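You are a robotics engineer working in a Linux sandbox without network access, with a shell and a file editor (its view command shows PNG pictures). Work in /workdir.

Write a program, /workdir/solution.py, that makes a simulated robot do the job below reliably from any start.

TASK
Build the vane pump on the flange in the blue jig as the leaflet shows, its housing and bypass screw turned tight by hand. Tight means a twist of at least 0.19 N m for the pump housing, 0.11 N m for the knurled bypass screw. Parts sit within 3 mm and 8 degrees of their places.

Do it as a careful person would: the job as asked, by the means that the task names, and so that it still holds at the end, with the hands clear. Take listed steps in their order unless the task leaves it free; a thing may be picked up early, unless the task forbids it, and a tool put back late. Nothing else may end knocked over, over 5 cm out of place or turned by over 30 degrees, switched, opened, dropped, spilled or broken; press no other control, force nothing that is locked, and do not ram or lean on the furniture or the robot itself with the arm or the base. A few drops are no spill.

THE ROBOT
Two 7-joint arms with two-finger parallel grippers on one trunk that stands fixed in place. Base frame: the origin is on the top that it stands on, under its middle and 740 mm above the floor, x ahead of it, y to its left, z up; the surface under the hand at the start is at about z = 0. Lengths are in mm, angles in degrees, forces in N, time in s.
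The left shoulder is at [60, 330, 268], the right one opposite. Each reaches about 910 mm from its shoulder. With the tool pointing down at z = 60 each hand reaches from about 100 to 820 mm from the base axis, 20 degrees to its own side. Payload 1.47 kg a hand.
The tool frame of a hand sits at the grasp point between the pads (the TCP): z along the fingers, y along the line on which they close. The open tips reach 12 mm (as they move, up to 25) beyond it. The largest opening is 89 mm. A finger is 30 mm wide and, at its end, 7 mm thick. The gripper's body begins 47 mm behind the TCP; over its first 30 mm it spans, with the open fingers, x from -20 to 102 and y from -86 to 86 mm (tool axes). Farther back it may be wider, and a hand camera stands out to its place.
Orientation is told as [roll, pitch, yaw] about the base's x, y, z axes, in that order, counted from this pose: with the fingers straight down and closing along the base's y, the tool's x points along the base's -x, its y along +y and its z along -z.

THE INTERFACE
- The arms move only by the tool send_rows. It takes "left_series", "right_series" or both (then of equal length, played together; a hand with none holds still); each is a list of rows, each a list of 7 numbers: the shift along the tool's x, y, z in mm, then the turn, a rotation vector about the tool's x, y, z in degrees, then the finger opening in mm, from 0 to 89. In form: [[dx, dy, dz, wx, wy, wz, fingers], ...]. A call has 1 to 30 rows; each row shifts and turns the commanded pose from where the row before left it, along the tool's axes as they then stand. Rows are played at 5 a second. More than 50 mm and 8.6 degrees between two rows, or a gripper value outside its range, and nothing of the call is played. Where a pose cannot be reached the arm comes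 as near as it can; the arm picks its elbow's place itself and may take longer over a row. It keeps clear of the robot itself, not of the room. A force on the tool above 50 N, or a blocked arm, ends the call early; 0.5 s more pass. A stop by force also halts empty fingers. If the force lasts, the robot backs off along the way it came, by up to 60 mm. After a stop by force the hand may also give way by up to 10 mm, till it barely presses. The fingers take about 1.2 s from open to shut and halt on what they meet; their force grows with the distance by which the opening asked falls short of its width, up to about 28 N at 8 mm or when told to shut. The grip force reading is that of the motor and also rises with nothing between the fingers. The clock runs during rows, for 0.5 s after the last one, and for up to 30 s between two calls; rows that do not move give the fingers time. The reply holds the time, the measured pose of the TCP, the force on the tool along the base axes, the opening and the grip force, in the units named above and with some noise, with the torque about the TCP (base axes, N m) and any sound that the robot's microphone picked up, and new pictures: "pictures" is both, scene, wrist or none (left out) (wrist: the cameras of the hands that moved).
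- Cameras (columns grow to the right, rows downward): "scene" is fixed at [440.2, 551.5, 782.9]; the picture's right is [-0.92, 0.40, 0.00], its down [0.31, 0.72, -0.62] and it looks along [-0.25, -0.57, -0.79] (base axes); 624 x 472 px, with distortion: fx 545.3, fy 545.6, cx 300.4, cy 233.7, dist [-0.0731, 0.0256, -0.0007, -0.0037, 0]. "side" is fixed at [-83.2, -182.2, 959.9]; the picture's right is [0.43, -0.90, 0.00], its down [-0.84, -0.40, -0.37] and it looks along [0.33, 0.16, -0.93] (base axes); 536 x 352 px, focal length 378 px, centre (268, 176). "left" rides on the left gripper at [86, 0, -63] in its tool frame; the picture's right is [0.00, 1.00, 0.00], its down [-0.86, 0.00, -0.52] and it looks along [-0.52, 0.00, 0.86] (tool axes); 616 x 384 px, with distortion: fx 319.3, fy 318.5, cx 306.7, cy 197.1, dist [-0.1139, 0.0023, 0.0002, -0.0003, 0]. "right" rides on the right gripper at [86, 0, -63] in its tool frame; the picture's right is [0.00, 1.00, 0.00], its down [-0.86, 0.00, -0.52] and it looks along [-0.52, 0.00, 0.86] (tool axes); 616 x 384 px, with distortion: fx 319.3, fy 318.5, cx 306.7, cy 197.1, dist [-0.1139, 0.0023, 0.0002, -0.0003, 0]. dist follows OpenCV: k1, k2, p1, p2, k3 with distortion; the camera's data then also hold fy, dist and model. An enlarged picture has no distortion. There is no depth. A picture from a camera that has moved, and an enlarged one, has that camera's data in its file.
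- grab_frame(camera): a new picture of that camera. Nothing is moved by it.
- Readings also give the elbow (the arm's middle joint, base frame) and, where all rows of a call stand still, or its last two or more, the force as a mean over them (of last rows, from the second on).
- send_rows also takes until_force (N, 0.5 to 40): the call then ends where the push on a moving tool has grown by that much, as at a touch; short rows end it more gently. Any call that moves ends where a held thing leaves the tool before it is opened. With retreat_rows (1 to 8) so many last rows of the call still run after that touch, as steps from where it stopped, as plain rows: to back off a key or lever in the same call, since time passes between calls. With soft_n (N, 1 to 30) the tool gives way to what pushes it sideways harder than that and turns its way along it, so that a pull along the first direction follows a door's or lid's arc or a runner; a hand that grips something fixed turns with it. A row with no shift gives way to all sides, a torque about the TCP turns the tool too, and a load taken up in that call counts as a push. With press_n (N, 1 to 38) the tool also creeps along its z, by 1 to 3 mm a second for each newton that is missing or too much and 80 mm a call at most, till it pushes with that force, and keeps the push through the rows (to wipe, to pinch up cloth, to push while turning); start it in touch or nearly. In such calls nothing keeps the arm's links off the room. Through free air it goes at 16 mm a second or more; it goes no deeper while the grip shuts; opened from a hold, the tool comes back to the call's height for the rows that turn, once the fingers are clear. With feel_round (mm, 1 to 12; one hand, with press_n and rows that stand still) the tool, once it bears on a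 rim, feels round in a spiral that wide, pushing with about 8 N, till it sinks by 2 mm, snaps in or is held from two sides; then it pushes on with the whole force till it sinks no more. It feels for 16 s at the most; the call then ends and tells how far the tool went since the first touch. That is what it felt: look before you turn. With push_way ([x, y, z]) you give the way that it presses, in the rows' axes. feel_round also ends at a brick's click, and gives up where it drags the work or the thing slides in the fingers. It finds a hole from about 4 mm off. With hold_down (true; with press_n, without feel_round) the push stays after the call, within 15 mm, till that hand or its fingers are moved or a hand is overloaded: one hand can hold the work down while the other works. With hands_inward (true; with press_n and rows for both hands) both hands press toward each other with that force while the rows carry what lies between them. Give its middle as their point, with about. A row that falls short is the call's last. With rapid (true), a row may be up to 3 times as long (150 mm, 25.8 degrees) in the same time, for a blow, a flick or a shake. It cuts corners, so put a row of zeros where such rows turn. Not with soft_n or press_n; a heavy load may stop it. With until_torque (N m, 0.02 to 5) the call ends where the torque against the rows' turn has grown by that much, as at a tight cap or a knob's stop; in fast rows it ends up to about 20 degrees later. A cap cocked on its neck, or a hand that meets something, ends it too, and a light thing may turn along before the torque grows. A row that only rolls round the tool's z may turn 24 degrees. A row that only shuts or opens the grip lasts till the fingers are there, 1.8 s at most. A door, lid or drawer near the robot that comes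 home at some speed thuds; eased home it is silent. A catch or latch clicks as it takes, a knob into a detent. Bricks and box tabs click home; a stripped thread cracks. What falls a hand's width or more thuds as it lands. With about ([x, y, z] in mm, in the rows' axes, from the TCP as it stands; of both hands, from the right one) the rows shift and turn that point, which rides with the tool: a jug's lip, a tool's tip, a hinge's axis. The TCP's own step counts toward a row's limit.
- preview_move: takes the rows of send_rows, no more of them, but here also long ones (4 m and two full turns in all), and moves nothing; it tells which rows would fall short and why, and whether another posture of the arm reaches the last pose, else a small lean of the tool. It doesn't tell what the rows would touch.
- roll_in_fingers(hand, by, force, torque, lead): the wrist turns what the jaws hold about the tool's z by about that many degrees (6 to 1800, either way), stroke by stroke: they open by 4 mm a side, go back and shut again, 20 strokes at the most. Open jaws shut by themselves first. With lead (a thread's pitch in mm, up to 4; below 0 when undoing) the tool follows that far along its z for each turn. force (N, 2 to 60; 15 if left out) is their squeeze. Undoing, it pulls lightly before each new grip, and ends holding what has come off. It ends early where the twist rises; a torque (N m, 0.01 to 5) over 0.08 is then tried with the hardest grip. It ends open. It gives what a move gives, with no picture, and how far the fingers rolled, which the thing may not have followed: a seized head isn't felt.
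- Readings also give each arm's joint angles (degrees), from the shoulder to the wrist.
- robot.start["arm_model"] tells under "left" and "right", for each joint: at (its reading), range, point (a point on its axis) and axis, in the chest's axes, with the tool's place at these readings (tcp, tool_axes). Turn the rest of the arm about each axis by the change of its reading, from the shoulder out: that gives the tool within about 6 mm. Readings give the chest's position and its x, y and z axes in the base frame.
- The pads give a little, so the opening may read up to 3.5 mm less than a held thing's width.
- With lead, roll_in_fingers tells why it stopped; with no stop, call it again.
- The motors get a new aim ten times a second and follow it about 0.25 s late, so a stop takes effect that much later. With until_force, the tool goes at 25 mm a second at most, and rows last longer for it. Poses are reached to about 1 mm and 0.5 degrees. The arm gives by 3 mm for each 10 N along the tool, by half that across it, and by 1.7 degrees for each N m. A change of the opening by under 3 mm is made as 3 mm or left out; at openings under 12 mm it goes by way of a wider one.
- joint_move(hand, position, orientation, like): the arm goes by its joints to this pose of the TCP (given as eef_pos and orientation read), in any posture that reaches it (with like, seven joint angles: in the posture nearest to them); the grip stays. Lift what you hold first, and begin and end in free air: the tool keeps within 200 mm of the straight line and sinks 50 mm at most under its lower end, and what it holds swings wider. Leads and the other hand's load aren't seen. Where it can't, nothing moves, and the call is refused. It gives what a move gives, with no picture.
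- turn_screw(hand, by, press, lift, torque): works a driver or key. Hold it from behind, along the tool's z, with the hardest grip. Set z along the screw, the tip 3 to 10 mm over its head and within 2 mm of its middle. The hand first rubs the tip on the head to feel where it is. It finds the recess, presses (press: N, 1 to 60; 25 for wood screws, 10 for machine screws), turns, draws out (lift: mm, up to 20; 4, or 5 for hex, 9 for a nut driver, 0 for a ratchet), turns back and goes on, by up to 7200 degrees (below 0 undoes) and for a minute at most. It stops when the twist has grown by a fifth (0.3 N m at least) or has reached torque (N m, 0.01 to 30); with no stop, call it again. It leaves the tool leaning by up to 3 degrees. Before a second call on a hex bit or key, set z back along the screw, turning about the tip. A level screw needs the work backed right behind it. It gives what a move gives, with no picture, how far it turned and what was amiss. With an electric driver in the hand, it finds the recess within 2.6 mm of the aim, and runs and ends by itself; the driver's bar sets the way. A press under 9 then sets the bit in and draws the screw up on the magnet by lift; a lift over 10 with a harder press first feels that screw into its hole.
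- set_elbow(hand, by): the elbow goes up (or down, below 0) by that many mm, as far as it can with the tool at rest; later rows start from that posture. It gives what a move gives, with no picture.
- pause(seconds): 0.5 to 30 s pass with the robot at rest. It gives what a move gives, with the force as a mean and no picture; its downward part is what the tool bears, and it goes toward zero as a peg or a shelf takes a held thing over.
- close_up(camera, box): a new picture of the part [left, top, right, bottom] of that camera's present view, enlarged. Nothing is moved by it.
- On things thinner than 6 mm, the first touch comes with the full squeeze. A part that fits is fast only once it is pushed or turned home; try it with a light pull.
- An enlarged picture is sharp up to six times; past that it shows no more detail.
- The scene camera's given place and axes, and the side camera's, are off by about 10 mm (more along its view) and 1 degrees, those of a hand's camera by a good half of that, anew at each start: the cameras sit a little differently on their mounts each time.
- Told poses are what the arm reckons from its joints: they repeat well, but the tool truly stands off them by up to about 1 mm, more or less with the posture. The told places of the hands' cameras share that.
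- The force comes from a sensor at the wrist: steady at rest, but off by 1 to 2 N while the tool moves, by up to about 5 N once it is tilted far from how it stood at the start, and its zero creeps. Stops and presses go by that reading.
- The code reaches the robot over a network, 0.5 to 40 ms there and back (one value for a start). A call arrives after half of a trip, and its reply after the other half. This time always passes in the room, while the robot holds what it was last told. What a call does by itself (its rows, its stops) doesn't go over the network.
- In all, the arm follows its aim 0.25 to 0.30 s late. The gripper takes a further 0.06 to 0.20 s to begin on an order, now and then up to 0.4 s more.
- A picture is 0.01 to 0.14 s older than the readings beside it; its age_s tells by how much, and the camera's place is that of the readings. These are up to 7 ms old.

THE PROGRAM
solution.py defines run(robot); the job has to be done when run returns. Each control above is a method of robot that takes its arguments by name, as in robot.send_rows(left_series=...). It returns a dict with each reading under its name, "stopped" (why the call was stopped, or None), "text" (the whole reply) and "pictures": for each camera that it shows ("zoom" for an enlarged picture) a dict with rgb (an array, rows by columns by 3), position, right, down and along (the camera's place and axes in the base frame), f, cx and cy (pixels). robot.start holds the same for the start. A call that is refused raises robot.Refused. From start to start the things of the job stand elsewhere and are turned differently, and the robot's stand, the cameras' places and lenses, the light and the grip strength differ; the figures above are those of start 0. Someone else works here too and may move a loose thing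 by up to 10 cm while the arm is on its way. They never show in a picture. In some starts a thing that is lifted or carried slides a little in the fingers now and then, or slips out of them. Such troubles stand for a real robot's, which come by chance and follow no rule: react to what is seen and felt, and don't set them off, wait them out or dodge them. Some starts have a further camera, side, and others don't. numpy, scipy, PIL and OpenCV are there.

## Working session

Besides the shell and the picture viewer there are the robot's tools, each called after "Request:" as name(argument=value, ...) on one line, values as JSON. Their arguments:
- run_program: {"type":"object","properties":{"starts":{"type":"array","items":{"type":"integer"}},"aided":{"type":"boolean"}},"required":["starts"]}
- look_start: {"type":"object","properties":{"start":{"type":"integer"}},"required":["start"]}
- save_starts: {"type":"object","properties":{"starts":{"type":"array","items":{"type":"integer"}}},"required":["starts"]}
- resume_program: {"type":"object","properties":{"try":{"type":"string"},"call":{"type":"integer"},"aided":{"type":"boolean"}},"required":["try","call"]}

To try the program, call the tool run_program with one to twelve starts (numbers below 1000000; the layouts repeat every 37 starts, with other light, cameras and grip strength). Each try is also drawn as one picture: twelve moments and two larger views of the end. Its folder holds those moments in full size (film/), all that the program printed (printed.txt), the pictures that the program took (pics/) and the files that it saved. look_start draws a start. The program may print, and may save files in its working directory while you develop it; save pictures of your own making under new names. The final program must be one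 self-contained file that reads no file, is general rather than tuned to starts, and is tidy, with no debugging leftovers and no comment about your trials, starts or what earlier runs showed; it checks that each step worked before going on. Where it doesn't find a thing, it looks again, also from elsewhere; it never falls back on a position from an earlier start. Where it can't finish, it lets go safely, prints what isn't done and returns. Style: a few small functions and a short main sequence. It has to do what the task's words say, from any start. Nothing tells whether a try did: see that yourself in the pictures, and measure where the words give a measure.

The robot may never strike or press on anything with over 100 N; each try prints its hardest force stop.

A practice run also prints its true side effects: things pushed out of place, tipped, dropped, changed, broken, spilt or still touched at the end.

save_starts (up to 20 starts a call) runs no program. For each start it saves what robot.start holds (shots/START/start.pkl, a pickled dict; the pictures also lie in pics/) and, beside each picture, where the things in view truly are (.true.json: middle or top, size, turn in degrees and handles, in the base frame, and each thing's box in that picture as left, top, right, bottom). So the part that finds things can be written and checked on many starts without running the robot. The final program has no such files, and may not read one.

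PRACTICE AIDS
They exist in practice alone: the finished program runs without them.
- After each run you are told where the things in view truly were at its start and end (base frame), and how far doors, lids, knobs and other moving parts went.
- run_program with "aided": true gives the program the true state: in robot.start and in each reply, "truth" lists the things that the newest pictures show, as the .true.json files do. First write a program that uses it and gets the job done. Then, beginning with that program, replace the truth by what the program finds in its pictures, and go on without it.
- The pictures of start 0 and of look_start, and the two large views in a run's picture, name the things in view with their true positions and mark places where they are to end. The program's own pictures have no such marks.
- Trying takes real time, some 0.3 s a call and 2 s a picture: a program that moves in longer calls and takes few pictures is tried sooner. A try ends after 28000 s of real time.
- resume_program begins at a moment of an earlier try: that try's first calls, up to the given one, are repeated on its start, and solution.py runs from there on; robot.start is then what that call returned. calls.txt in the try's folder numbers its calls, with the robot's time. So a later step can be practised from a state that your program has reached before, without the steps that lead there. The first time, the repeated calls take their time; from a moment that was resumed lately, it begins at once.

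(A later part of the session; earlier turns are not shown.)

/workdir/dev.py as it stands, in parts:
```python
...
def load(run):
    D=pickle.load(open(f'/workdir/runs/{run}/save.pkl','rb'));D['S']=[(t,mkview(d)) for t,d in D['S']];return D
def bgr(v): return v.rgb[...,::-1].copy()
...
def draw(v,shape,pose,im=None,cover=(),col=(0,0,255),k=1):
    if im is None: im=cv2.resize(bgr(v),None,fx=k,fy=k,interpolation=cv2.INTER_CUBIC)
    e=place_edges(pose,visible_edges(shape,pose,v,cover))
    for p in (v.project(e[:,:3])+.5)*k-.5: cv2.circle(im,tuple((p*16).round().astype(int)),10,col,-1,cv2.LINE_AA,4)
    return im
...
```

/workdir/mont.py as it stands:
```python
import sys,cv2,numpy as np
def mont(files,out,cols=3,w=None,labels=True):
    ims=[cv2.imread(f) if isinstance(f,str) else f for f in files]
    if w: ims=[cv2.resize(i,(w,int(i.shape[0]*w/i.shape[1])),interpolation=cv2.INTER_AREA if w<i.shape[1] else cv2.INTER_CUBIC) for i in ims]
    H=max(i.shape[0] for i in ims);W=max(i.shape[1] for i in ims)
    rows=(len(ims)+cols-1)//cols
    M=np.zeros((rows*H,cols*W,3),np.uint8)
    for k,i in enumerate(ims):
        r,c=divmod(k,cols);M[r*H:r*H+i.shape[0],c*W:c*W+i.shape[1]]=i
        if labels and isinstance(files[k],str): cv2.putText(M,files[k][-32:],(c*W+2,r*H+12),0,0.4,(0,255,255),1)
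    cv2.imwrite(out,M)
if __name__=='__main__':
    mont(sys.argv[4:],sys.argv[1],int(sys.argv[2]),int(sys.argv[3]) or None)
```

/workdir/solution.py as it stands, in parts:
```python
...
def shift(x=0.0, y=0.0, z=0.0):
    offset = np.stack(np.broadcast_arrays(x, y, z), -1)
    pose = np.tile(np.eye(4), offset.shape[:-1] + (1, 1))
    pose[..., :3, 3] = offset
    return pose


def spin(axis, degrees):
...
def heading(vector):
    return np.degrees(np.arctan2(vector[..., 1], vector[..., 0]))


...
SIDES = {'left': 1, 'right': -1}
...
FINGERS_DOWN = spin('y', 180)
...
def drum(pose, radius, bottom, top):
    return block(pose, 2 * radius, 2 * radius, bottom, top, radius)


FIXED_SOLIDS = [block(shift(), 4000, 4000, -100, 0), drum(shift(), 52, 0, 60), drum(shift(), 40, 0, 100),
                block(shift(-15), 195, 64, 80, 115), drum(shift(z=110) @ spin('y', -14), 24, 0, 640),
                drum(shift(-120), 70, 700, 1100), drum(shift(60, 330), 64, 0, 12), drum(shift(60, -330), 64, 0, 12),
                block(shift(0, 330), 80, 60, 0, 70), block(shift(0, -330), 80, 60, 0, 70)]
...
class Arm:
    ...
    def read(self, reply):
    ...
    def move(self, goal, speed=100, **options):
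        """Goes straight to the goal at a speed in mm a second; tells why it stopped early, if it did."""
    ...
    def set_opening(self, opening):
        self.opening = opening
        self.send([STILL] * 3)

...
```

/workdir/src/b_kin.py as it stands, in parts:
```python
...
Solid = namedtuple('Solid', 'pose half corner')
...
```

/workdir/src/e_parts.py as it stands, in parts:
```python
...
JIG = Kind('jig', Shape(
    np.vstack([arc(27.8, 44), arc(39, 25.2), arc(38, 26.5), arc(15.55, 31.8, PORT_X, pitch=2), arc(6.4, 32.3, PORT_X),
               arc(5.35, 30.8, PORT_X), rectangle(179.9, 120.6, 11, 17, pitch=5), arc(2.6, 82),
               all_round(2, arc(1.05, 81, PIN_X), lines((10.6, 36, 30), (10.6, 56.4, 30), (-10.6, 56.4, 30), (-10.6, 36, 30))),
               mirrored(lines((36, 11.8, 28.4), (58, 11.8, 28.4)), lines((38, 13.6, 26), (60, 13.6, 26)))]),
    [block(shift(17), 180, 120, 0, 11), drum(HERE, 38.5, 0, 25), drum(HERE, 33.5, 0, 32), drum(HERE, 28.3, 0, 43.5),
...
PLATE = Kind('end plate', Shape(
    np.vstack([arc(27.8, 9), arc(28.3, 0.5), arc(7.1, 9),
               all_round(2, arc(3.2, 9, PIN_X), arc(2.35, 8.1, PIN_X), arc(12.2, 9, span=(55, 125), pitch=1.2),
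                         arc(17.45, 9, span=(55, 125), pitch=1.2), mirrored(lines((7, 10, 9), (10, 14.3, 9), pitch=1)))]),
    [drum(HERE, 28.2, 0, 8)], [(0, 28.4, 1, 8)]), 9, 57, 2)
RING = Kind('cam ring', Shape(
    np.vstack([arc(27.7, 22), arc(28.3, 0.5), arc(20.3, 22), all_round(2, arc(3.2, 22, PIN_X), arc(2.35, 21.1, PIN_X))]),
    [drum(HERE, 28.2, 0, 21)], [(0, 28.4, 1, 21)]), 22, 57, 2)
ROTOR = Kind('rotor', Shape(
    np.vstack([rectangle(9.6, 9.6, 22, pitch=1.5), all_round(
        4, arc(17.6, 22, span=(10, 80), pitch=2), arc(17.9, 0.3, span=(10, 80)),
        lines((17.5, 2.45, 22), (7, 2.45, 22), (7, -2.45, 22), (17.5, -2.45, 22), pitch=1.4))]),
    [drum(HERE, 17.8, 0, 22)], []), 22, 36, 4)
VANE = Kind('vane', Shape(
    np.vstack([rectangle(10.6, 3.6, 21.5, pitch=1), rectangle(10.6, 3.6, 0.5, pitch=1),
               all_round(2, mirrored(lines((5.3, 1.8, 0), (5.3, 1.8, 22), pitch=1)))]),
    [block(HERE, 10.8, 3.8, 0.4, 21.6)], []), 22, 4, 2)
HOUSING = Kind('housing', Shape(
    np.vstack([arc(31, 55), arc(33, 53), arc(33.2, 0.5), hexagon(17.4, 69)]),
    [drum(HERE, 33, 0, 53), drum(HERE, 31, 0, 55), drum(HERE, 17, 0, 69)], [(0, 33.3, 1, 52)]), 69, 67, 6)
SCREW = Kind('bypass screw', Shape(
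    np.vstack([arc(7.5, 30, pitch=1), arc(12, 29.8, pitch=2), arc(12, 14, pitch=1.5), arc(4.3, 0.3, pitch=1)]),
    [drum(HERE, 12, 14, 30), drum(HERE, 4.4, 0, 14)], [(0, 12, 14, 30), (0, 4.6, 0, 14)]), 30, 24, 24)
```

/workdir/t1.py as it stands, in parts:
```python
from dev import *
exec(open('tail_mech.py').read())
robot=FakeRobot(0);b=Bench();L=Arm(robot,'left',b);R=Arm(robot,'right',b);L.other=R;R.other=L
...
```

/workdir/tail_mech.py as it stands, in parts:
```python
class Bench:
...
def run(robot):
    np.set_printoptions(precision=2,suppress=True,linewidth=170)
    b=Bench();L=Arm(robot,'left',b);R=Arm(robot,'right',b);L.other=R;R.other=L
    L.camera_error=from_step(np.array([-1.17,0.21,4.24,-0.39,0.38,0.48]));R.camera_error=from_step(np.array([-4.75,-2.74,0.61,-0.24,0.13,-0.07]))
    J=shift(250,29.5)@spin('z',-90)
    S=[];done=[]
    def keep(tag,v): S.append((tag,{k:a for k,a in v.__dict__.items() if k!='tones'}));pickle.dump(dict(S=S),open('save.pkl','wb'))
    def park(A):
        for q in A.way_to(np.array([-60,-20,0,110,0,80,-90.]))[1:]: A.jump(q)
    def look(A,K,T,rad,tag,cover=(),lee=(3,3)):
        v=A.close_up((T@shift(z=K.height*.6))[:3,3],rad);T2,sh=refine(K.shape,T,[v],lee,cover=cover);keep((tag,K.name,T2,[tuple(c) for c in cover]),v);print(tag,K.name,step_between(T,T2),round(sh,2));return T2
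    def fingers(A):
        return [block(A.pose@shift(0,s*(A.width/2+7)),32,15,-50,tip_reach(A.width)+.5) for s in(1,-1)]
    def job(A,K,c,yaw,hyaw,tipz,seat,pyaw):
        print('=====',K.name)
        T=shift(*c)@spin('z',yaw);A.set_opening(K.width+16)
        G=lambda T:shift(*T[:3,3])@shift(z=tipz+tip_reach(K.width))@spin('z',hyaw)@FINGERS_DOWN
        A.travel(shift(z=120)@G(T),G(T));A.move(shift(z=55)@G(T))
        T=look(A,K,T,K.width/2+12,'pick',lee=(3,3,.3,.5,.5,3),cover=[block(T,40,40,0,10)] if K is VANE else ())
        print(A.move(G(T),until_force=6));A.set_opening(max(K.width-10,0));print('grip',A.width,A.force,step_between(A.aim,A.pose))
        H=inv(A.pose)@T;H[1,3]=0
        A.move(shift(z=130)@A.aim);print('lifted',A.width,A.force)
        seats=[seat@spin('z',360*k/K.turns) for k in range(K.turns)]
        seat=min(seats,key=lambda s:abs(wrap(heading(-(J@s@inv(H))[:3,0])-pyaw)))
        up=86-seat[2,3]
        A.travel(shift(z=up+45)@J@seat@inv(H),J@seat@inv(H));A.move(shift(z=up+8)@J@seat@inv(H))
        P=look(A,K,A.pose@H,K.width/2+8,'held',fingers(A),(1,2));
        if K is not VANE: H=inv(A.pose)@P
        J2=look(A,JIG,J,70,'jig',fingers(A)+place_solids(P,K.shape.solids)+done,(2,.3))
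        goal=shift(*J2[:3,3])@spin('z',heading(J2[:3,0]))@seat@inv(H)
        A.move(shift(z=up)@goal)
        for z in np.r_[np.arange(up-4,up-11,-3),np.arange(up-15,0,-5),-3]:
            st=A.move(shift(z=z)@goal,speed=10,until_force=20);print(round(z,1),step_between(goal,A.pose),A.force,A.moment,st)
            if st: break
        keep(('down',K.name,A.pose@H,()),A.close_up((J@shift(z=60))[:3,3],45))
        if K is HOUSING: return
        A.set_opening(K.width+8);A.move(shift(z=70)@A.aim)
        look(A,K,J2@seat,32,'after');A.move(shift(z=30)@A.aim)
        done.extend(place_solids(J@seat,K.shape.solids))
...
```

Request:
run_program(starts=[0], aided=true)

```text
start 0: the program crashed; ended at 202 s after 150 calls; force stops 0; side effects: none; picture: runs/014_start0/film.png
truly, at the start (base frame, mm): carbon end plate middle [250.0, 318.0, 13.0], turned 176.0 degrees; slotted rotor middle [23.0, 200.0, 11.0], turned 97.0 degrees; cam ring middle [342.0, 46.0, 11.0], turned 49.0 degrees; carbon vane middle [190.0, -184.0, 19.0], turned 7.0 degrees; carbon vane middle [195.0, -224.0, 19.0], turned 7.0 degrees; carbon vane middle [199.0, -264.0, 19.0], turned 7.0 degrees; carbon vane middle [204.0, -303.0, 19.0], turned 7.0 degrees; carbon end plate middle [127.0, 21.0, 5.0], turned -1.0 degrees; pump housing middle [346.0, -117.0, 38.0], turned -59.0 degrees; knurled bypass screw middle [277.0, -256.0, 20.0], turned -39.0 degrees; leaflet middle [513.0, -60.0, 133.0], turned -91.0 degrees; kitting board middle [250.0, -238.0, 12.0], turned -83.0 degrees; brass elbow middle [541.0, -476.0, 12.0], turned -83.0 degrees; kitting board middle [250.0, 231.0, 4.0], turned -92.0 degrees; brass elbow middle [590.0, -476.0, 12.0], turned 167.0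 degrees; brass elbow middle [541.0, -525.0, 12.0], turned 178.0 degrees
truly, at the end (base frame, mm): carbon end plate middle [250.0, 29.0, 49.0], turned -90.0 degrees; slotted rotor middle [250.0, 30.0, 64.0], turned -135.0 degrees; cam ring middle [250.0, 30.0, 64.0], turned 90.0 degrees; carbon vane middle [260.0, 19.0, 64.0], turned -47.0 degrees; carbon vane middle [260.0, 40.0, 64.0], turned 46.0 degrees; carbon vane middle [199.0, -264.0, 19.0], turned 7.0 degrees; carbon vane middle [204.0, -303.0, 19.0], turned 7.0 degrees; carbon end plate middle [127.0, 21.0, 5.0], turned -1.0 degrees; pump housing middle [346.0, -117.0, 38.0], turned -59.0 degrees; knurled bypass screw middle [277.0, -256.0, 20.0], turned -39.0 degrees; kitting board middle [250.0, 231.0, 4.0], turned -92.0 degrees; leaflet middle [513.0, -60.0, 133.0], turned -91.0 degrees; kitting board middle [250.0, -238.0, 12.0], turned -83.0 degrees
0.37   0.45 -22.82   0.04   0.09   0.1 ] [ 0.4 -0.1  0. ] [0.03 0.07 0.  ] None
18.0 [ -0.44   0.52 -18.32   0.04   0.09   0.1 ] [0.2 0.1 0. ] [0.   0.05 0.01] None
13.0 [ -0.38   0.15 -13.12  -0.06   0.09   0.1 ] [0.5 0.5 1.4] [0.04 0.08 0.  ] None
8.0 [ -0.45   0.22 -12.92   0.14   0.39  -0.  ] [-1.8 -4.7 11.9] [-0.02  0.27  0.08] None
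3.0 [ -0.53   0.01 -12.82   0.14   0.49  -0.3 ] [-0.3 -0.9  1.5] [-0.01  0.07  0.02] stopped in row 6 (right hand): the force on the tool changed by as much as was asked; the commanded pose now lies on the row's line, as far along as the tool got
after vane [-0.79  0.05  0.    2.41  0.15 -2.53] 0.8
===== vane
pick vane [-0.54  0.38 -0.    0.08  0.01  1.88] 1.0
None
grip 4.0 [0.4 0.  0.1] [ 0.02 -0.01  0.05 -0.1  -0.    0.1 ]
lifted 4.0 [ 0.3 -0.1  0. ]
held vane [-0.07  1.31 -0.06 -0.19 -0.11  0.52] 1.0
jig jig [-1.13 -0.63  0.67 -0.02 -0.1   0.07] 0.87
29.0 [  0.2    0.03 -28.92  -0.18  -0.09  -0.01] [0.4 0.  0. ] [0.01 0.07 0.  ] None
26.0 [  0.05  -0.11 -25.92  -0.18  -0.09  -0.01] [ 0.4 -0.2  0.1] [0.03 0.08 0.  ] None
23.0 [  0.33  -0.12 -22.82  -0.18  -0.09   0.09] [ 0.2 -0.2  0.1] [0.04 0.05 0.  ] None
18.0 [  0.05  -0.11 -17.72  -0.18  -0.09   0.09] [ 0.5 -0.5 -0.1] [0.02 0.05 0.01] None
13.0 [ -0.3   -0.17 -13.92  -0.18  -0.09   0.09] [ 0.4 -0.4  2.7] [-0.02  0.09  0.01] None
8.0 [ -0.45  -0.17 -13.82  -0.18   0.21   0.09] [-1.3 -2.3 13.8] [-0.2   0.23 -0.01] None
3.0 [ -0.45  -0.17 -13.82  -0.18   0.41   0.09] [ 0.3 -0.6  1.3] [-0.03  0.07  0.  ] stopped in row 7 (right hand): the force on the tool changed by as much as was asked; the commanded pose now lies on the row's line, as far along as the tool got
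after vane [-1.56 -0.08 -0.76  0.5   0.79 -2.08] 0.78
===== vane
Traceback (most recent call last):
  File "solution.py", line 595, in run
    job(R,VANE,c,7,7,15,shift(z=53)@spin('z',45+90*k)@shift(13.3),0)
    ~~~^^^^^^^^^^^^^^^^^^^^^^^^^^^^^^^^^^^^^^^^^^^^^^^^^^^^^^^^^^^^^
  File "solution.py", line 567, in job
    A.travel(shift(z=120)@G(T),G(T));A.move(shift(z=55)@G(T))
    ~~~~~~~~^^^^^^^^^^^^^^^^^^^^^^^^
  File "solution.py", line 537, in travel
    raise Trouble(f'the {self.side} arm cannot reach {poses[-1][:3, 3].round()}')
<run_path>.Trouble: the right arm cannot reach [ 199. -264.   48.]
```

```bash
cd /workdir && head -70 runs/014_start0/printed.txt | cut -c1-130; cat > show.py <<'EOF'
from dev import *
run=sys.argv[1];D=load(run);ims=[]
sel=eval(sys.argv[2])
for i,((tag,name,T,cover),v) in enumerate(D['S']):
    if i not in sel: continue
    K=[k for k in (JIG,PLATE,RING,ROTOR,VANE,HOUSING,SCREW) if k.name==name][0]
    im=draw(v,K.shape,T,cover=[Solid(*c) for c in cover]) if len(sys.argv)<6 else bgr(v)
    im=im[:,100:-100].copy();cv2.putText(im,f'{i} {tag} {name}',(2,16),0,.6,(0,255,255),1);ims.append(im)
mont(ims,sys.argv[3],4,int(sys.argv[4]))
EOF
python show.py 014_start0 "[1,2,5,6,11,12,15,16,18,19,21,24]" pics/m14.png 330
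```

```text
===== end plate
pick end plate [-1.36  0.91 -0.19 -0.01  0.15  0.07] 0.88
None
grip 57.3 [-0.4  0.2  0.4] [ 0.48 -0.44 -0.17  0.1   0.    0.2 ]
lifted 57.3 [-0.1  0.  -0.6]
held end plate [ 1.32  0.47 -1.55  0.25  0.61  0.26] 0.82
jig jig [ 0.91  0.41 -0.93 -0.11  0.15 -0.11] 0.85
38.0 [ -0.43  -0.33 -38.21  -0.04  -0.04  -0.24] [-0.2  0.  -0.3] [ 0.   -0.03  0.  ] None
35.0 [ -0.29  -0.12 -35.71  -0.04   0.16  -0.24] [-0.4  1.   1.8] [ 0.1  -0.04  0.  ] None
32.0 [ -0.14  -0.39 -31.61  -0.04   0.16  -0.24] [ 0.8  2.4 -1.1] [ 0.03 -0.01 -0.02] None
27.0 [  0.02  -0.47 -27.12  -0.14   0.16  -0.24] [0.8 3.5 1.1] [ 0.13 -0.04 -0.02] None
22.0 [  0.18  -0.64 -22.32  -0.04   0.16  -0.34] [1.1 3.4 1.4] [ 0.15 -0.02 -0.02] None
17.0 [  0.15  -0.51 -17.52  -0.04   0.16  -0.34] [0.5 3.8 1.5] [ 0.12 -0.03 -0.01] None
12.0 [  0.32  -0.48 -11.92  -0.04   0.16  -0.34] [0.3 3.5 0.9] [ 0.07 -0.02  0.  ] None
7.0 [ 0.29 -0.35 -6.42 -0.04  0.06 -0.24] [0.9 2.8 0.8] [ 0.1  -0.01 -0.02] None
2.0 [ 0.36 -0.22 -1.42 -0.04  0.06 -0.34] [0.7 3.2 0.8] [ 0.07 -0.01 -0.02] None
-3.0 [ 0.1  -0.    0.98 -0.14  0.06 -0.34] [-1.4  4.1  6.3] [ 0.13 -0.12 -0.03] None
after end plate [ 0.4  -0.26  0.11  0.09  0.6   0.19] 0.91
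===== rotor
pick rotor [-1.89 -0.   -0.13 -0.02  0.15 -0.41] 1.0
None
grip 36.5 [-0.5 -0.3  0.3] [-0.44 -0.32  0.03  0.2   0.1  -0.1 ]
lifted 36.5 [-0.1 -0.4 -1.6]
held rotor [ 0.18  0.72 -0.87 -0.52  1.2  -0.64] 0.95
jig jig [ 0.9   0.14 -0.45  0.1   0.02 -0.1 ] 0.89
29.0 [ -0.87   0.43 -29.35   0.02  -0.04   0.04] [ 0.4 -0.1 -0.3] [ 0.03 -0.01  0.  ] None
26.0 [ -1.01   0.71 -29.24   0.12   0.06   0.04] [-1.4  2.   6.5] [0.13 0.05 0.01] None
23.0 [ -2.36   1.74 -28.31  -0.17  -0.14   0.14] [-2.9 -0.7  9.2] [0.05 0.08 0.01] None
18.0 [  1.24  -0.4  -14.69  -0.18  -0.04   0.04] [2.  0.5 2.5] [-0.02 -0.04 -0.01] None
13.0 [ 1.58 -0.5  -8.9  -0.08 -0.04 -0.06] [2.4 0.1 2.4] [-0.02 -0.02  0.08] None
8.0 [ 1.6  -0.37 -7.6   0.12  0.16 -0.16] [4.6 3.5 2.7] [ 0.06 -0.1   0.05] None
3.0 [ 1.59 -0.54 -2.    0.12  0.16 -0.16] [4.6 3.9 2.2] [ 0.08 -0.06  0.03] None
-3.0 [ 1.4  -0.43  2.51  0.22  0.36 -0.26] [3.3 3.7 5.2] [ 0.11 -0.09 -0.01] None
after rotor [ 0.65 -0.34 -0.58  0.54 -0.82  0.73] 0.95
===== cam ring
pick cam ring [ 0.24  0.89 -0.08  0.03 -0.06 -0.25] 0.9
None
grip 57.3 [ 0.1 -0.9  1. ] [ 0.28  0.03 -0.16 -0.1   0.1   0.  ]
lifted 57.3 [ 0.3  0.  -2.5]
held cam ring [ 1.33 -0.38 -1.51 -0.43 -0.4   0.09] 0.95
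jig jig [-1.75 -0.22  0.97  0.12 -0.07  0.05] 0.9
29.0 [  0.98   0.1  -28.82   0.11  -0.21   0.01] [ 0.1 -0.2 -2.4] [0.04 0.02 0.  ] None
26.0 [  0.93  -0.04 -25.92   0.11  -0.21   0.01] [ 0.1  0.  -2.5] [0.01 0.02 0.01] None
23.0 [  0.12   0.08 -22.83   0.11  -0.31   0.01] [ 1.8  1.5 -2.2] [ 0.04 -0.02  0.04] None
18.0 [ -0.02  -0.13 -18.33   0.01  -0.41   0.01] [ 1.9  2.5 -1.3] [0.09 0.   0.05] None
13.0 [  0.01  -0.07 -13.93   0.01  -0.41   0.01] [ 1.9  3.1 -1.4] [ 0.06 -0.01  0.06] None
8.0 [-0.2  -0.2  -9.13  0.01 -0.41  0.01] [ 2.4  2.6 -1.3] [0.08 0.01 0.06] None
3.0 [-0.11  0.07 -3.53  0.11 -0.41 -0.09] [ 2.3  2.9 -1.4] [ 0.09 -0.03  0.04] None
-3.0 [-0.27 -0.13  2.37  0.01 -0.41  0.01] [ 2.2  2.4 -0.2] [ 0.08 -0.01  0.04] None
after cam ring [ 0.19 -0.64 -1.62 -0.38 -0.66 -0.01] 0.96
===== vane
pick vane [-0.61 -0.27  0.01  0.06 -0.01  2.22] 1.0
None
grip 4.0 [0.3 0.2 0.1] [ 0.1   0.26 -0.24 -0.2   0.   -0.1 ]
lifted 4.0 [0.5 0.1 0.1]
held vane [-0.21  0.05 -0.2  -0.55 -0.43  0.04] 1.0
jig jig [-0.79 -0.34  1.29  0.04 -0.05  0.12] 0.91
29.0 [ -0.38   0.18 -28.32   0.04   0.09   0.1 ] [ 0.3  0.1 -0.1] [0.   0.06 0.  ] None
26.0 [ -0.59   0.4  -26.42   0.04   0.09   0.1 ] [ 0.3  0.  -0.1] [0.02 0.05 0.  ] None
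23.0 [ -0.37   0.45 -22.82   0.04   0.09   0.1 ] [ 0.4 -0.1  0. ] [0.03 0.07 0.  ] None
18.0 [ -0.44   0.52 -18.32   0.04   0.09   0.1 ] [0.2 0.1 0. ] [0.   0.05 0.01] None
13.0 [ -0.38   0.15 -13.12  -0.06   0.09   0.1 ] [0.5 0.5 1.4] [0.04 0.08 0.  ] None
8.0 [ -0.45   0.22 -12.92   0.14   0.39  -0.  ] [-1.8 -4.7 11.9] [-0.02  0.27  0.08] None
3.0 [ -0.53   0.01 -12.82   0.14   0.49  -0.3 ] [-0.3 -0.9  1.5] [-0.01  0.07  0.02] stopped in row 6 (right hand): the force on t
after vane [-0.79  0.05  0.    2.41  0.15 -2.53] 0.8
===== vane
pick vane [-0.54  0.38 -0.    0.08  0.01  1.88] 1.0
None
grip 4.0 [0.4 0.  0.1] [ 0.02 -0.01  0.05 -0.1  -0.    0.1 ]
lifted 4.0 [ 0.3 -0.1  0. ]
```

View /workdir/pics/m14.png

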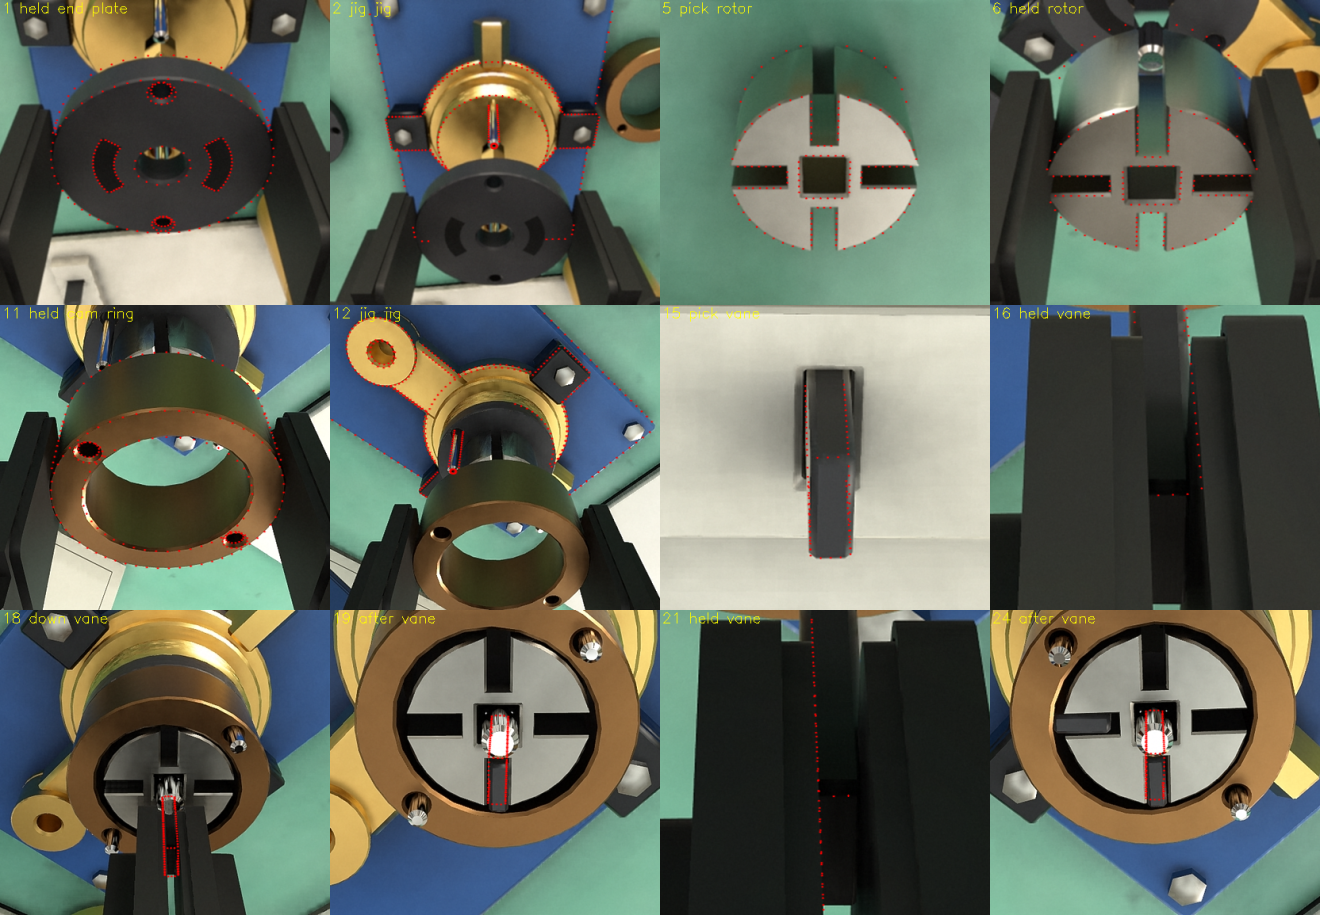

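```bash
cd /workdir
python - <<'EOF'
s=open('tail_mech.py').read()
a=s.index("    park(R)\n")
s=s[:a]+'''    done.append(drum(J,28.2,44,74))
    for k,c in list(enumerate([(190,-184,8),(195,-224,8),(199,-264,8),(204,-303,8)]))[2:]:
        job(R,VANE,c,7,187,15,shift(z=53)@spin('z',45+90*k)@shift(13.5),0)
    job(R,PLATE,(127,21,0),-1,180,2,shift(z=75),90)
    job(R,HOUSING,(346,-117,3),-59,-90,25,shift(z=33),0)
'''
s=s.replace("    b=Bench();","    robot.start['pictures']={s:robot.grab_frame(camera=s)['pictures'][s] for s in SIDES}\n    b=Bench();")
s=s.replace("fingers(A),(1,2));","fingers(A),(1,1,.03,1,1,2));").replace("+done,(2,.3))","+done,(2,2,.03,.1,.1,.5))")
s=s.replace("lee=(3,3,.3,.5,.5,3)","lee=(3,3,.03,.5,.5,3) if K is not HOUSING else (4,8)").replace("shift(z=55)@G(T)","shift(z=70)@G(T)")
open('tail_mech2.py','w').write(s)
EOF
cat src/*.py tail_mech2.py > solution.py; grep -A12 housing shots/0/pics/*scene.true.json | tr -d ' \n' | cut -c1-400
```

```text
{"time_s":0.0,"things":[{"name":"carbonendplate","centre":[250.0,318.0,13.0],"size":[57.0,57.0,9.0],"yaw":176.0,"tilt":0,"foot_top_z":[8.0,17.0],"box":[339,373,379,413]},{"name":"slottedrotor","centre":[23.0,200.0,11.0],"size":[36.0,36.0,22.0],"yaw":97.0,"tilt":0,"foot_top_z":[0.0,22.0],"box":[435,265,460,290]},{"name":"camring","centre":[342.0,46.0,11.0],"size":[57.0,57.0,22.0],"yaw":49.0,"tilt":
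```

Request:
resume_program(try="014_start0", call=150, aided=true)

```text
refused: call: 1 to 144 in that try
```

Request:
resume_program(try="014_start0", call=144, aided=true)

```text
start 0: the program ran to its end; ended at 350 s after 111 calls; force stops 1, the hardest at 81 N; side effects: wp housing is still touched; picture: runs/015_start0/film.png
truly, at the start (base frame, mm): carbon end plate middle [250.0, 318.0, 13.0], turned 176.0 degrees; slotted rotor middle [23.0, 200.0, 11.0], turned 97.0 degrees; cam ring middle [342.0, 46.0, 11.0], turned 49.0 degrees; carbon vane middle [190.0, -184.0, 19.0], turned 7.0 degrees; carbon vane middle [195.0, -224.0, 19.0], turned 7.0 degrees; carbon vane middle [199.0, -264.0, 19.0], turned 7.0 degrees; carbon vane middle [204.0, -303.0, 19.0], turned 7.0 degrees; carbon end plate middle [127.0, 21.0, 5.0], turned -1.0 degrees; pump housing middle [346.0, -117.0, 38.0], turned -59.0 degrees; knurled bypass screw middle [277.0, -256.0, 20.0], turned -39.0 degrees; leaflet middle [513.0, -60.0, 133.0], turned -91.0 degrees; kitting board middle [250.0, -238.0, 12.0], turned -83.0 degrees; brass elbow middle [541.0, -476.0, 12.0], turned -83.0 degrees; kitting board middle [250.0, 231.0, 4.0], turned -92.0 degrees; brass elbow middle [590.0, -476.0, 12.0], turned 167.0 degrees; brass elbow middle [541.0, -525.0, 12.0], turned 178.0 degrees
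truly, at the end (base frame, mm): carbon end plate middle [250.0, 30.0, 49.0], turned -90.0 degrees; slotted rotor middle [250.0, 30.0, 64.0], turned -136.0 degrees; cam ring middle [250.0, 30.0, 64.0], turned 90.0 degrees; carbon end plate middle [250.0, 29.0, 80.0], turned -90.0 degrees; pump housing middle [250.0, 30.0, 72.0], turned 32.0 degrees; knurled bypass screw middle [277.0, -256.0, 20.0], turned -39.0 degrees; kitting board middle [250.0, 231.0, 4.0], turned -92.0 degrees; leaflet middle [513.0, -60.0, 133.0], turned -91.0 degrees; kitting board middle [250.0, -238.0, 12.0], turned -83.0 degrees
0.2    0.26] [-2.4 -9.2 21. ] [-0.09 -0.05 -0.07] None
3.0 [ -1.16   0.16 -14.6    0.    -0.1    0.36] [ 0.7 -1.2  1.7] [ 0.02  0.07 -0.01] stopped in row 4 (right hand): the force on the tool changed by as much as was asked; the commanded pose now lies on the row's line, as far along as the tool got
after vane [-0.65 -0.66 -0.08 -0.87  0.29 -1.69] 0.64
===== end plate
pick end plate [-1.51  1.06 -0.    0.03  0.07  0.35] 0.96
None
grip 57.3 [ 0.5 -0.1  0.2] [-0.01  0.08 -0.39  0.1   0.1  -0.1 ]
lifted 57.3 [ 0.5 -0.2 -0.7]
held end plate [ 1.45 -0.41 -0.    0.21 -0.59  0.16] 0.91
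jig jig [-1.67 -0.58  0.    0.01 -0.03  0.07] 0.9
7.0 [-0.05  0.11 -7.38 -0.17  0.22  0.16] [ 0.5 -0.3 -0.5] [0.05 0.1  0.  ] None
4.0 [ 0.07 -0.09 -5.38 -0.07  0.22  0.16] [ 0.8 -2.1  2.4] [0.   0.12 0.  ] None
1.0 [ 0.28 -0.29 -5.18 -0.27  0.32  0.07] [-2.7 -5.9 12.5] [-0.06  0.2   0.03] None
-3.0 [-1.37  0.07  3.33 -0.07 -0.48 -0.04] [-0.8 -2.5  8.7] [-0.05  0.41  0.06] None
after end plate [-0.54  0.15 -0.8  -0.03  0.43  0.09] 0.99
===== housing
pick housing [ 2.09 -4.96 -0.2  -7.07 -2.9  -0.29] 0.95
None
grip 66.9 [0.9 2.7 2.2] [ 1.44  0.87 -1.78  0.    0.3  -0.1 ]
lifted 66.9 [ 0.6 -0.3 -5.1]
held housing [-1.18  0.04 -0.    0.8  -0.76 -0.03] 0.7
jig jig [-0.83 -0.51  0.01  0.02 -0.05  0.44] 0.84
49.0 [  5.28   3.14 -48.34  -0.07  -0.15   0.  ] [ 0.7  0.  -5.3] [0.   0.09 0.01] None
46.0 [  5.09   2.89 -45.85  -0.07  -0.15   0.  ] [ 0.8 -0.2 -5.1] [0.02 0.11 0.01] None
43.0 [  4.97   2.76 -42.24  -0.07  -0.05   0.01] [ 0.7 -0.1 -5.4] [0.   0.1  0.01] None
38.0 [  4.41   2.47 -37.48  -0.07  -0.05   0.01] [ 0.9 -0.1 -5.3] [0.01 0.13 0.01] None
33.0 [  3.73   2.37 -32.53  -0.17  -0.15   0.  ] [ 0.8  0.  -5.1] [-0.01  0.11  0.01] None
28.0 [  3.41   1.93 -27.14  -0.16  -0.15  -0.1 ] [ 0.8  0.  -4.9] [0.   0.1  0.01] None
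23.0 [  2.86   1.85 -22.47  -0.17  -0.15   0.  ] [ 1.5  0.5 -4.8] [0.02 0.11 0.01] None
18.0 [  1.9    1.75 -17.65  -0.17  -0.15   0.  ] [ 1.9  0.7 -4.7] [0.02 0.09 0.  ] None
13.0 [  0.58   1.03 -12.4   -0.27  -0.25  -0.01] [ 2.7  1.9 -3.6] [0.04 0.07 0.  ] None
8.0 [ 0.07  0.96 -8.03 -0.29 -0.26  0.09] [ 3.9  1.3 -2.6] [ 0.02  0.09 -0.01] None
3.0 [-0.77  0.83 -4.3   0.03 -0.05  0.01] [3.6 0.3 0.5] [-0.16  0.19  0.01] None
-3.0 [-1.37  2.27 -1.66  1.51 -0.16  0.1 ] [ 3.1  3.4 -4.9] [-0.58  0.12 -0.05] stopped in row 4 (right hand): the force on the tool passed its limit at 81 N (the readings are from after the stop); the commanded pose is now the measured one
```

```bash
cd /workdir && head -30 runs/015_start0/printed.txt | cut -c1-130; python show.py 015_start0 "[4,9,11,14,15,16,17,18]" pics/m15.png 330; tail -5 runs/015_start0/calls.txt; python - <<'EOF'
import json
for t in json.load(open('shots/0/pics/000_scene.true.json'))['things']:
    if t['name'] in('pump housing','knurled bypass screw','carbon vane'): print(t)
EOF
```

```text
===== vane
pick vane [-0.63  1.02  0.   -0.1  -0.02  1.45] 1.0
None
grip 4.0 [0.3 0.1 0.3] [-0.34 -0.11 -0.65  0.    0.1  -0.  ]
lifted 4.0 [0.2 0.  0. ]
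held vane [-0.18 -0.28  0.   -0.03 -0.08  0.09] 0.95
jig jig [-0.63 -0.5   0.01 -0.   -0.11  0.22] 0.81
29.0 [  0.06  -0.44 -28.69  -0.1    0.02   0.27] [0.4 0.1 0.4] [0.   0.08 0.  ] None
26.0 [  0.14  -0.23 -26.29  -0.2    0.02   0.27] [ 0.5 -0.1  0.2] [0.03 0.09 0.  ] None
23.0 [  0.21  -0.01 -23.39  -0.2    0.02   0.27] [0.5 0.1 0. ] [-0.01  0.09  0.  ] None
18.0 [ -0.49   0.43 -20.89  -0.2    0.02   0.27] [ 0.7 -2.6  5.6] [-0.04  0.1   0.01] None
13.0 [ -0.01   0.22 -13.99  -0.2   -0.08   0.17] [ 0.4 -0.8  3.4] [-0.04  0.01  0.01] None
8.0 [  0.07   0.71 -13.69  -0.3   -0.18   0.27] [-1.4 -3.7 13.2] [-0.24  0.02 -0.03] None
3.0 [  0.14   0.64 -13.89   0.1   -0.08   0.07] [ 0.  -0.5  2. ] [-0.05  0.05  0.01] stopped in row 6 (right hand): the force on t
after vane [ 0.52  0.44  0.08 -0.6   0.42 -2.77] 0.59
===== vane
pick vane [-0.78  0.22  0.   -0.1   0.    1.98] 1.0
None
grip 4.0 [ 0.3 -0.2  0.3] [ 0.13 -0.17 -0.25 -0.    0.   -0.  ]
lifted 4.0 [ 0.4 -0.3  0. ]
held vane [ 0.21 -1.33 -0.    0.04  0.09  0.31] 0.98
jig jig [-1.7  -0.18  0.01 -0.   -0.03  0.34] 0.83
29.0 [ -0.24  -0.1  -28.89  -0.     0.1    0.06] [ 0.6 -0.2  0.1] [0.03 0.1  0.  ] None
26.0 [ -0.19  -0.59 -25.89  -0.     0.1    0.16] [ 0.5 -0.4  0.2] [0.06 0.1  0.  ] None
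23.0 [ -0.17  -0.16 -22.79  -0.     0.1    0.06] [ 0.5 -0.1  0.1] [0.01 0.1  0.  ] None
18.0 [ -0.11  -0.51 -18.09  -0.     0.1    0.16] [0.6 0.  0. ] [0.   0.11 0.  ] None
13.0 [ -0.46  -0.14 -14.49  -0.    -0.     0.16] [-0.1 -1.3  3.6] [ 0.    0.08 -0.01] None
8.0 [ -0.8    0.08 -14.39   0.2   -0.2    0.26] [-2.4 -9.2 21. ] [-0.09 -0.05 -0.07] None
3.0 [ -1.16   0.16 -14.6    0.    -0.1    0.36] [ 0.7 -1.2  1.7] [ 0.02  0.07 -0.01] stopped in row 4 (right hand): the force on t
after vane [-0.65 -0.66 -0.08 -0.87  0.29 -1.69] 0.64
247 345.9 s send_rows
248 347.2 s send_rows
249 348.6 s send_rows
250 350.0 s send_rows
251 350.1 s close_up
{'name': 'carbon vane', 'centre': [190.0, -184.0, 19.0], 'size': [11.0, 4.0, 22.0], 'yaw': 7.0, 'tilt': 0, 'foot_top_z': [8.0, 30.0], 'box': [267, 147, 273, 156]}
{'name': 'carbon vane', 'centre': [195.0, -224.0, 19.0], 'size': [11.0, 4.0, 22.0], 'yaw': 7.0, 'tilt': 0, 'foot_top_z': [8.0, 30.0], 'box': [258, 135, 264, 144]}
{'name': 'carbon vane', 'centre': [199.0, -264.0, 19.0], 'size': [11.0, 4.0, 22.0], 'yaw': 7.0, 'tilt': 0, 'foot_top_z': [8.0, 30.0], 'box': [249, 124, 255, 133]}
{'name': 'carbon vane', 'centre': [204.0, -303.0, 19.0], 'size': [11.0, 4.0, 22.0], 'yaw': 7.0, 'tilt': 0, 'foot_top_z': [8.0, 30.0], 'box': [240, 113, 246, 121]}
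{'name': 'pump housing', 'centre': [346.0, -117.0, 38.0], 'size': [67.0, 67.0, 69.0], 'yaw': -59.0, 'tilt': 7, 'foot_top_z': [-1.0, 78.0], 'box': [182, 174, 225, 220]}
{'name': 'knurled bypass screw', 'centre': [277.0, -256.0, 20.0], 'size': [25.0, 24.0, 30.0], 'yaw': -39.0, 'tilt': 90, 'foot_top_z': [8.0, 32.0], 'box': [219, 135, 226, 146]}
```

View /workdir/pics/m15.png

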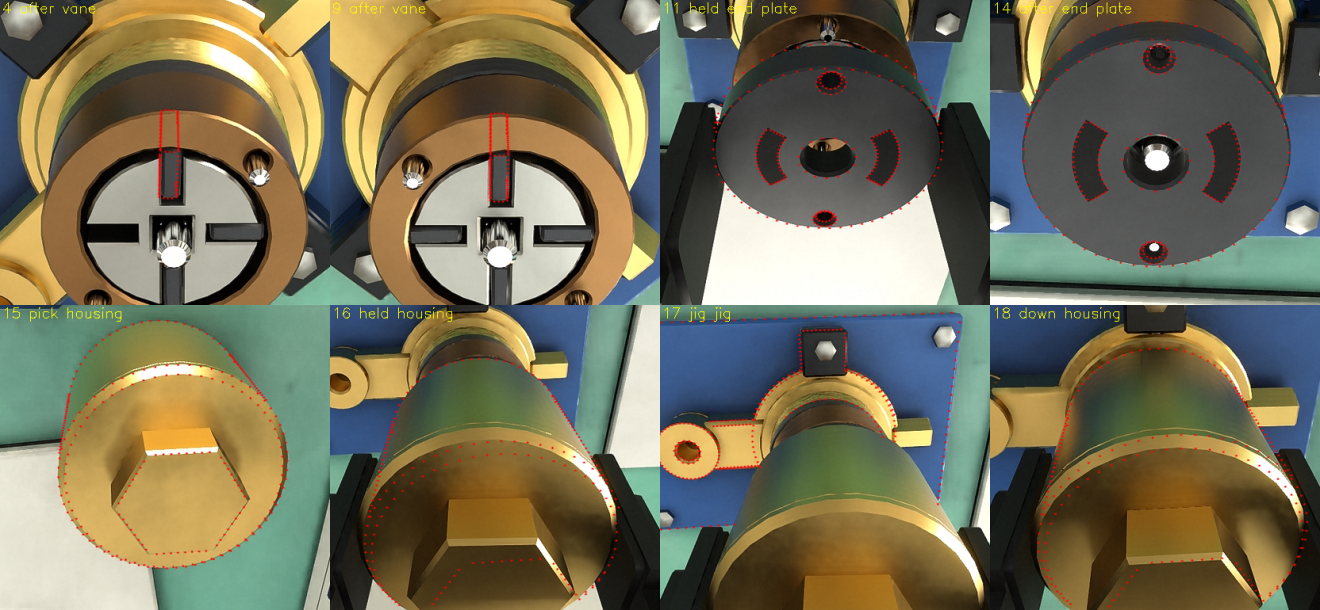

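```bash
cd /workdir && cat > /tmp/t2.py <<'EOF'

class Bench:
    def solids(s): return FIXED_SOLIDS
def run(robot):
    np.set_printoptions(precision=2,suppress=True,linewidth=170)
    b=Bench();robot.start['pictures']={s:robot.grab_frame(camera=s)['pictures'][s] for s in SIDES}
    L=Arm(robot,'left',b);A=Arm(robot,'right',b);L.other=A;A.other=L;A.opening=57
    def tr():
        r=robot.grab_frame(camera='right');print([(t['centre'],t['yaw'],t['tilt'],t['foot_top_z']) for t in r['truth'] if 'housing' in t['name']])
    def show(st=None): print(A.pose[:3,3],round(heading(-A.pose[:3,0]),1),A.force,A.moment,A.width,st and st[:90])
    tr();show();print(A.pose)
    A.set_opening(76);show();tr()
    A.move(shift(249.2,29,85)@spin('z',heading(-A.pose[:3,0]))@FINGERS_DOWN);show();tr()
    A.set_opening(57);show();tr()
    for k in range(5):
        show(A.move(shift(z=-1)@A.aim,speed=5))
        if A.force[2]>8: break
    tr()
    for k in range(6):
        show(A.move(A.aim@spin('z',15),until_torque=.3))
    tr()
EOF
cat src/*.py /tmp/t2.py > solution.py
```

```text
(no output)
```

Request:
resume_program(try="015_start0", call=248, aided=true)

```text
start 0: the program ran to its end; ended at 364 s after 22 calls; force stops 0; side effects: wp housing is still touched; picture: runs/016_start0/film.png
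truly, at the start (base frame, mm): carbon end plate middle [250.0, 318.0, 13.0], turned 176.0 degrees; slotted rotor middle [23.0, 200.0, 11.0], turned 97.0 degrees; cam ring middle [342.0, 46.0, 11.0], turned 49.0 degrees; carbon vane middle [190.0, -184.0, 19.0], turned 7.0 degrees; carbon vane middle [195.0, -224.0, 19.0], turned 7.0 degrees; carbon vane middle [199.0, -264.0, 19.0], turned 7.0 degrees; carbon vane middle [204.0, -303.0, 19.0], turned 7.0 degrees; carbon end plate middle [127.0, 21.0, 5.0], turned -1.0 degrees; pump housing middle [346.0, -117.0, 38.0], turned -59.0 degrees; knurled bypass screw middle [277.0, -256.0, 20.0], turned -39.0 degrees; leaflet middle [513.0, -60.0, 133.0], turned -91.0 degrees; kitting board middle [250.0, -238.0, 12.0], turned -83.0 degrees; brass elbow middle [541.0, -476.0, 12.0], turned -83.0 degrees; kitting board middle [250.0, 231.0, 4.0], turned -92.0 degrees; brass elbow middle [590.0, -476.0, 12.0], turned 167.0 degrees; brass elbow middle [541.0, -525.0, 12.0], turned 178.0 degrees
truly, at the end (base frame, mm): carbon end plate middle [250.0, 30.0, 49.0], turned -90.0 degrees; slotted rotor middle [250.0, 30.0, 64.0], turned -136.0 degrees; cam ring middle [250.0, 30.0, 64.0], turned 90.0 degrees; carbon end plate middle [250.0, 29.0, 80.0], turned -90.0 degrees; pump housing middle [250.0, 30.0, 72.0], turned -58.0 degrees; knurled bypass screw middle [277.0, -256.0, 20.0], turned -39.0 degrees; kitting board middle [250.0, 231.0, 4.0], turned -92.0 degrees; leaflet middle [513.0, -60.0, 133.0], turned -91.0 degrees; kitting board middle [250.0, -238.0, 12.0], turned -83.0 degrees
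[([249.0, 29.0, 78.0], 30.0, 4, [40.0, 115.0])]
[254.8  28.5  87.3] -0.0 [ 2.3  2.2 -3.4] [ 0.07  0.09 -0.01] 66.9 None
[[ -0.99   0.01  -0.11 254.8 ]
 [  0.     1.     0.07  28.5 ]
 [  0.11   0.07  -0.99  87.3 ]
 [  0.     0.     0.     1.  ]]
[254.5  27.6  86. ] -0.1 [ 0.9 -0.1  0. ] [0.01 0.15 0.01] 76.5 None
[([250.0, 30.0, 72.0], 33.0, 0, [38.0, 107.0])]
[249.1  28.8  83.5] 0.1 [ 1.   0.  -0.4] [-0.01  0.17  0.  ] 76.5 None
[([250.0, 30.0, 72.0], 33.0, 0, [38.0, 107.0])]
[249.3  30.6  84.7] 0.2 [0.6 3.4 0.1] [0.05 0.18 0.05] 66.9 None
[([250.0, 30.0, 72.0], 33.0, 0, [38.0, 107.0])]
[249.3  30.6  84.7] 0.2 [0.7 3.3 0. ] [0.03 0.11 0.01] 66.9 None
[249.3  30.6  84.6] 0.1 [1.6 2.3 2.3] [0.01 0.14 0.03] 66.9 None
[249.3  30.6  84.6] 0.1 [0.9 1.3 4.8] [0.   0.17 0.03] 66.9 None
[249.3  30.7  84.6] 0.1 [0.3 0.1 7. ] [-0.01  0.15  0.03] 66.9 None
[249.3  30.7  84.6] 0.1 [-0.2 -0.8  9.1] [-0.04  0.16 -0.04] 66.9 None
[([250.0, 30.0, 72.0], 33.0, 0, [38.0, 107.0])]
[249.3  30.8  84.6] -14.9 [-0.3 -1.2  9.4] [0.11 0.19 0.02] 66.9 None
[249.3  30.9  84.5] -30.0 [-0.5 -1.2  9.3] [ 0.1   0.13 -0.01] 66.9 None
[249.4  31.   84.4] -45.1 [-0.3 -1.3  9. ] [0.14 0.14 0.01] 66.9 None
[249.5  31.1  84.4] -60.1 [-0.3 -1.4  9.3] [0.13 0.11 0.04] 66.9 None
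[249.6  31.1  84.3] -75.0 [1.  1.1 8.1] [0.07 0.24 0.03] 66.9 None
[249.8  31.1  84.3] -90.2 [1.1 1.2 8. ] [-0.01  0.1   0.  ] 66.9 None
[([250.0, 30.0, 72.0], -58.0, 0, [38.0, 107.0])]
```

```bash
cd /workdir
cat > /tmp/t2.py <<'EOF'

class Bench:
    def solids(s): return FIXED_SOLIDS
def run(robot):
    np.set_printoptions(precision=2,suppress=True,linewidth=170)
    b=Bench();robot.start['pictures']={s:robot.grab_frame(camera=s)['pictures'][s] for s in SIDES}
    L=Arm(robot,'left',b);A=Arm(robot,'right',b);L.other=A;A.other=L;A.opening=57
    def tr():
        r=robot.grab_frame(camera='right');print([(t['centre'],t['yaw'],t['tilt'],t['foot_top_z']) for t in r['truth'] if 'housing' in t['name']])
    def show(st=None): print(A.pose[:3,3],round(heading(-A.pose[:3,0]),1),A.force,A.moment,A.width,A.joints[6],st and st[:90])
    A.set_opening(76);A.move(shift(249.3,31,85)@spin('z',-90)@FINGERS_DOWN);show()
    for k in range(2):
        r=robot.roll_in_fingers(hand='right',by=1800,force=15,torque=.3,lead=1.5);show(A.read(r));print({k:v for k,v in r.items() if not k.startswith(('left','right','chest','truth','text'))});print(r['text'][-500:]);tr()
        if r['stopped']: break
EOF
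cat src/*.py /tmp/t2.py > solution.py; tail -2 runs/016_start0/calls.txt
```

```text
269 363.8 s send_rows
270 363.9 s grab_frame
```

Request:
resume_program(try="016_start0", call=269, aided=true)

```text
start 0: the program ran to its end; ended at 441 s after 6 calls; force stops 0; side effects: none; picture: runs/017_start0/film.png
truly, at the start (base frame, mm): carbon end plate middle [250.0, 318.0, 13.0], turned 176.0 degrees; slotted rotor middle [23.0, 200.0, 11.0], turned 97.0 degrees; cam ring middle [342.0, 46.0, 11.0], turned 49.0 degrees; carbon vane middle [190.0, -184.0, 19.0], turned 7.0 degrees; carbon vane middle [195.0, -224.0, 19.0], turned 7.0 degrees; carbon vane middle [199.0, -264.0, 19.0], turned 7.0 degrees; carbon vane middle [204.0, -303.0, 19.0], turned 7.0 degrees; carbon end plate middle [127.0, 21.0, 5.0], turned -1.0 degrees; pump housing middle [346.0, -117.0, 38.0], turned -59.0 degrees; knurled bypass screw middle [277.0, -256.0, 20.0], turned -39.0 degrees; leaflet middle [513.0, -60.0, 133.0], turned -91.0 degrees; kitting board middle [250.0, -238.0, 12.0], turned -83.0 degrees; brass elbow middle [541.0, -476.0, 12.0], turned -83.0 degrees; kitting board middle [250.0, 231.0, 4.0], turned -92.0 degrees; brass elbow middle [590.0, -476.0, 12.0], turned 167.0 degrees; brass elbow middle [541.0, -525.0, 12.0], turned 178.0 degrees
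truly, at the end (base frame, mm): pump housing middle [250.0, 30.0, 68.0], turned 32.0 degrees; knurled bypass screw middle [277.0, -256.0, 20.0], turned -39.0 degrees; kitting board middle [250.0, 231.0, 4.0], turned -92.0 degrees; leaflet middle [513.0, -60.0, 133.0], turned -91.0 degrees; kitting board middle [250.0, -238.0, 12.0], turned -83.0 degrees
[248.6  28.   79.9] -89.7 [ 0.9 -0.2  0. ] [0.03 0.15 0.01] 76.5 -27.8 None
[249.8  30.5  77. ] -134.3 [ 1.1 -0.1 -0.4] [0.01 0.18 0.  ] 83.5 17.9 the twist at the wrist rose to the torque asked for
{'stopped': 'the twist at the wrist rose to the torque asked for', 'time': 440.6, 'fingers rolled': 977.0, 'strokes': 8, 'pictures': {}}
.8, 30.5, 77.0]
right_orientation: [-0.3, -0.6, -134.3]
right_wrist_force: [1.1, -0.1, -0.4]
right_mean force: [0.97, -0.13, -0.45]
right_moment: [0.01, 0.18, 0.0]
right_grip_width: 83.5
right_grip_force: 0.0
right_joint angles: [36.7, 4.0, 25.2, 140.7, -2.1, 36.2, 17.9]
right_elbow: [101.1, -272.1, 557.0]
chest position: [0.0, -0.1, 268.0]
chest axes: [[1.0, 0.0, 0.0], [0.0, 1.0, 0.0], [0.0, 0.0, 1.0]]
fingers rolled: 977.0
strokes: 8
stopped: the twist at the wrist rose to the torque asked for
[([250.0, 30.0, 68.0], 32.0, 0, [34.0, 102.0])]
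```

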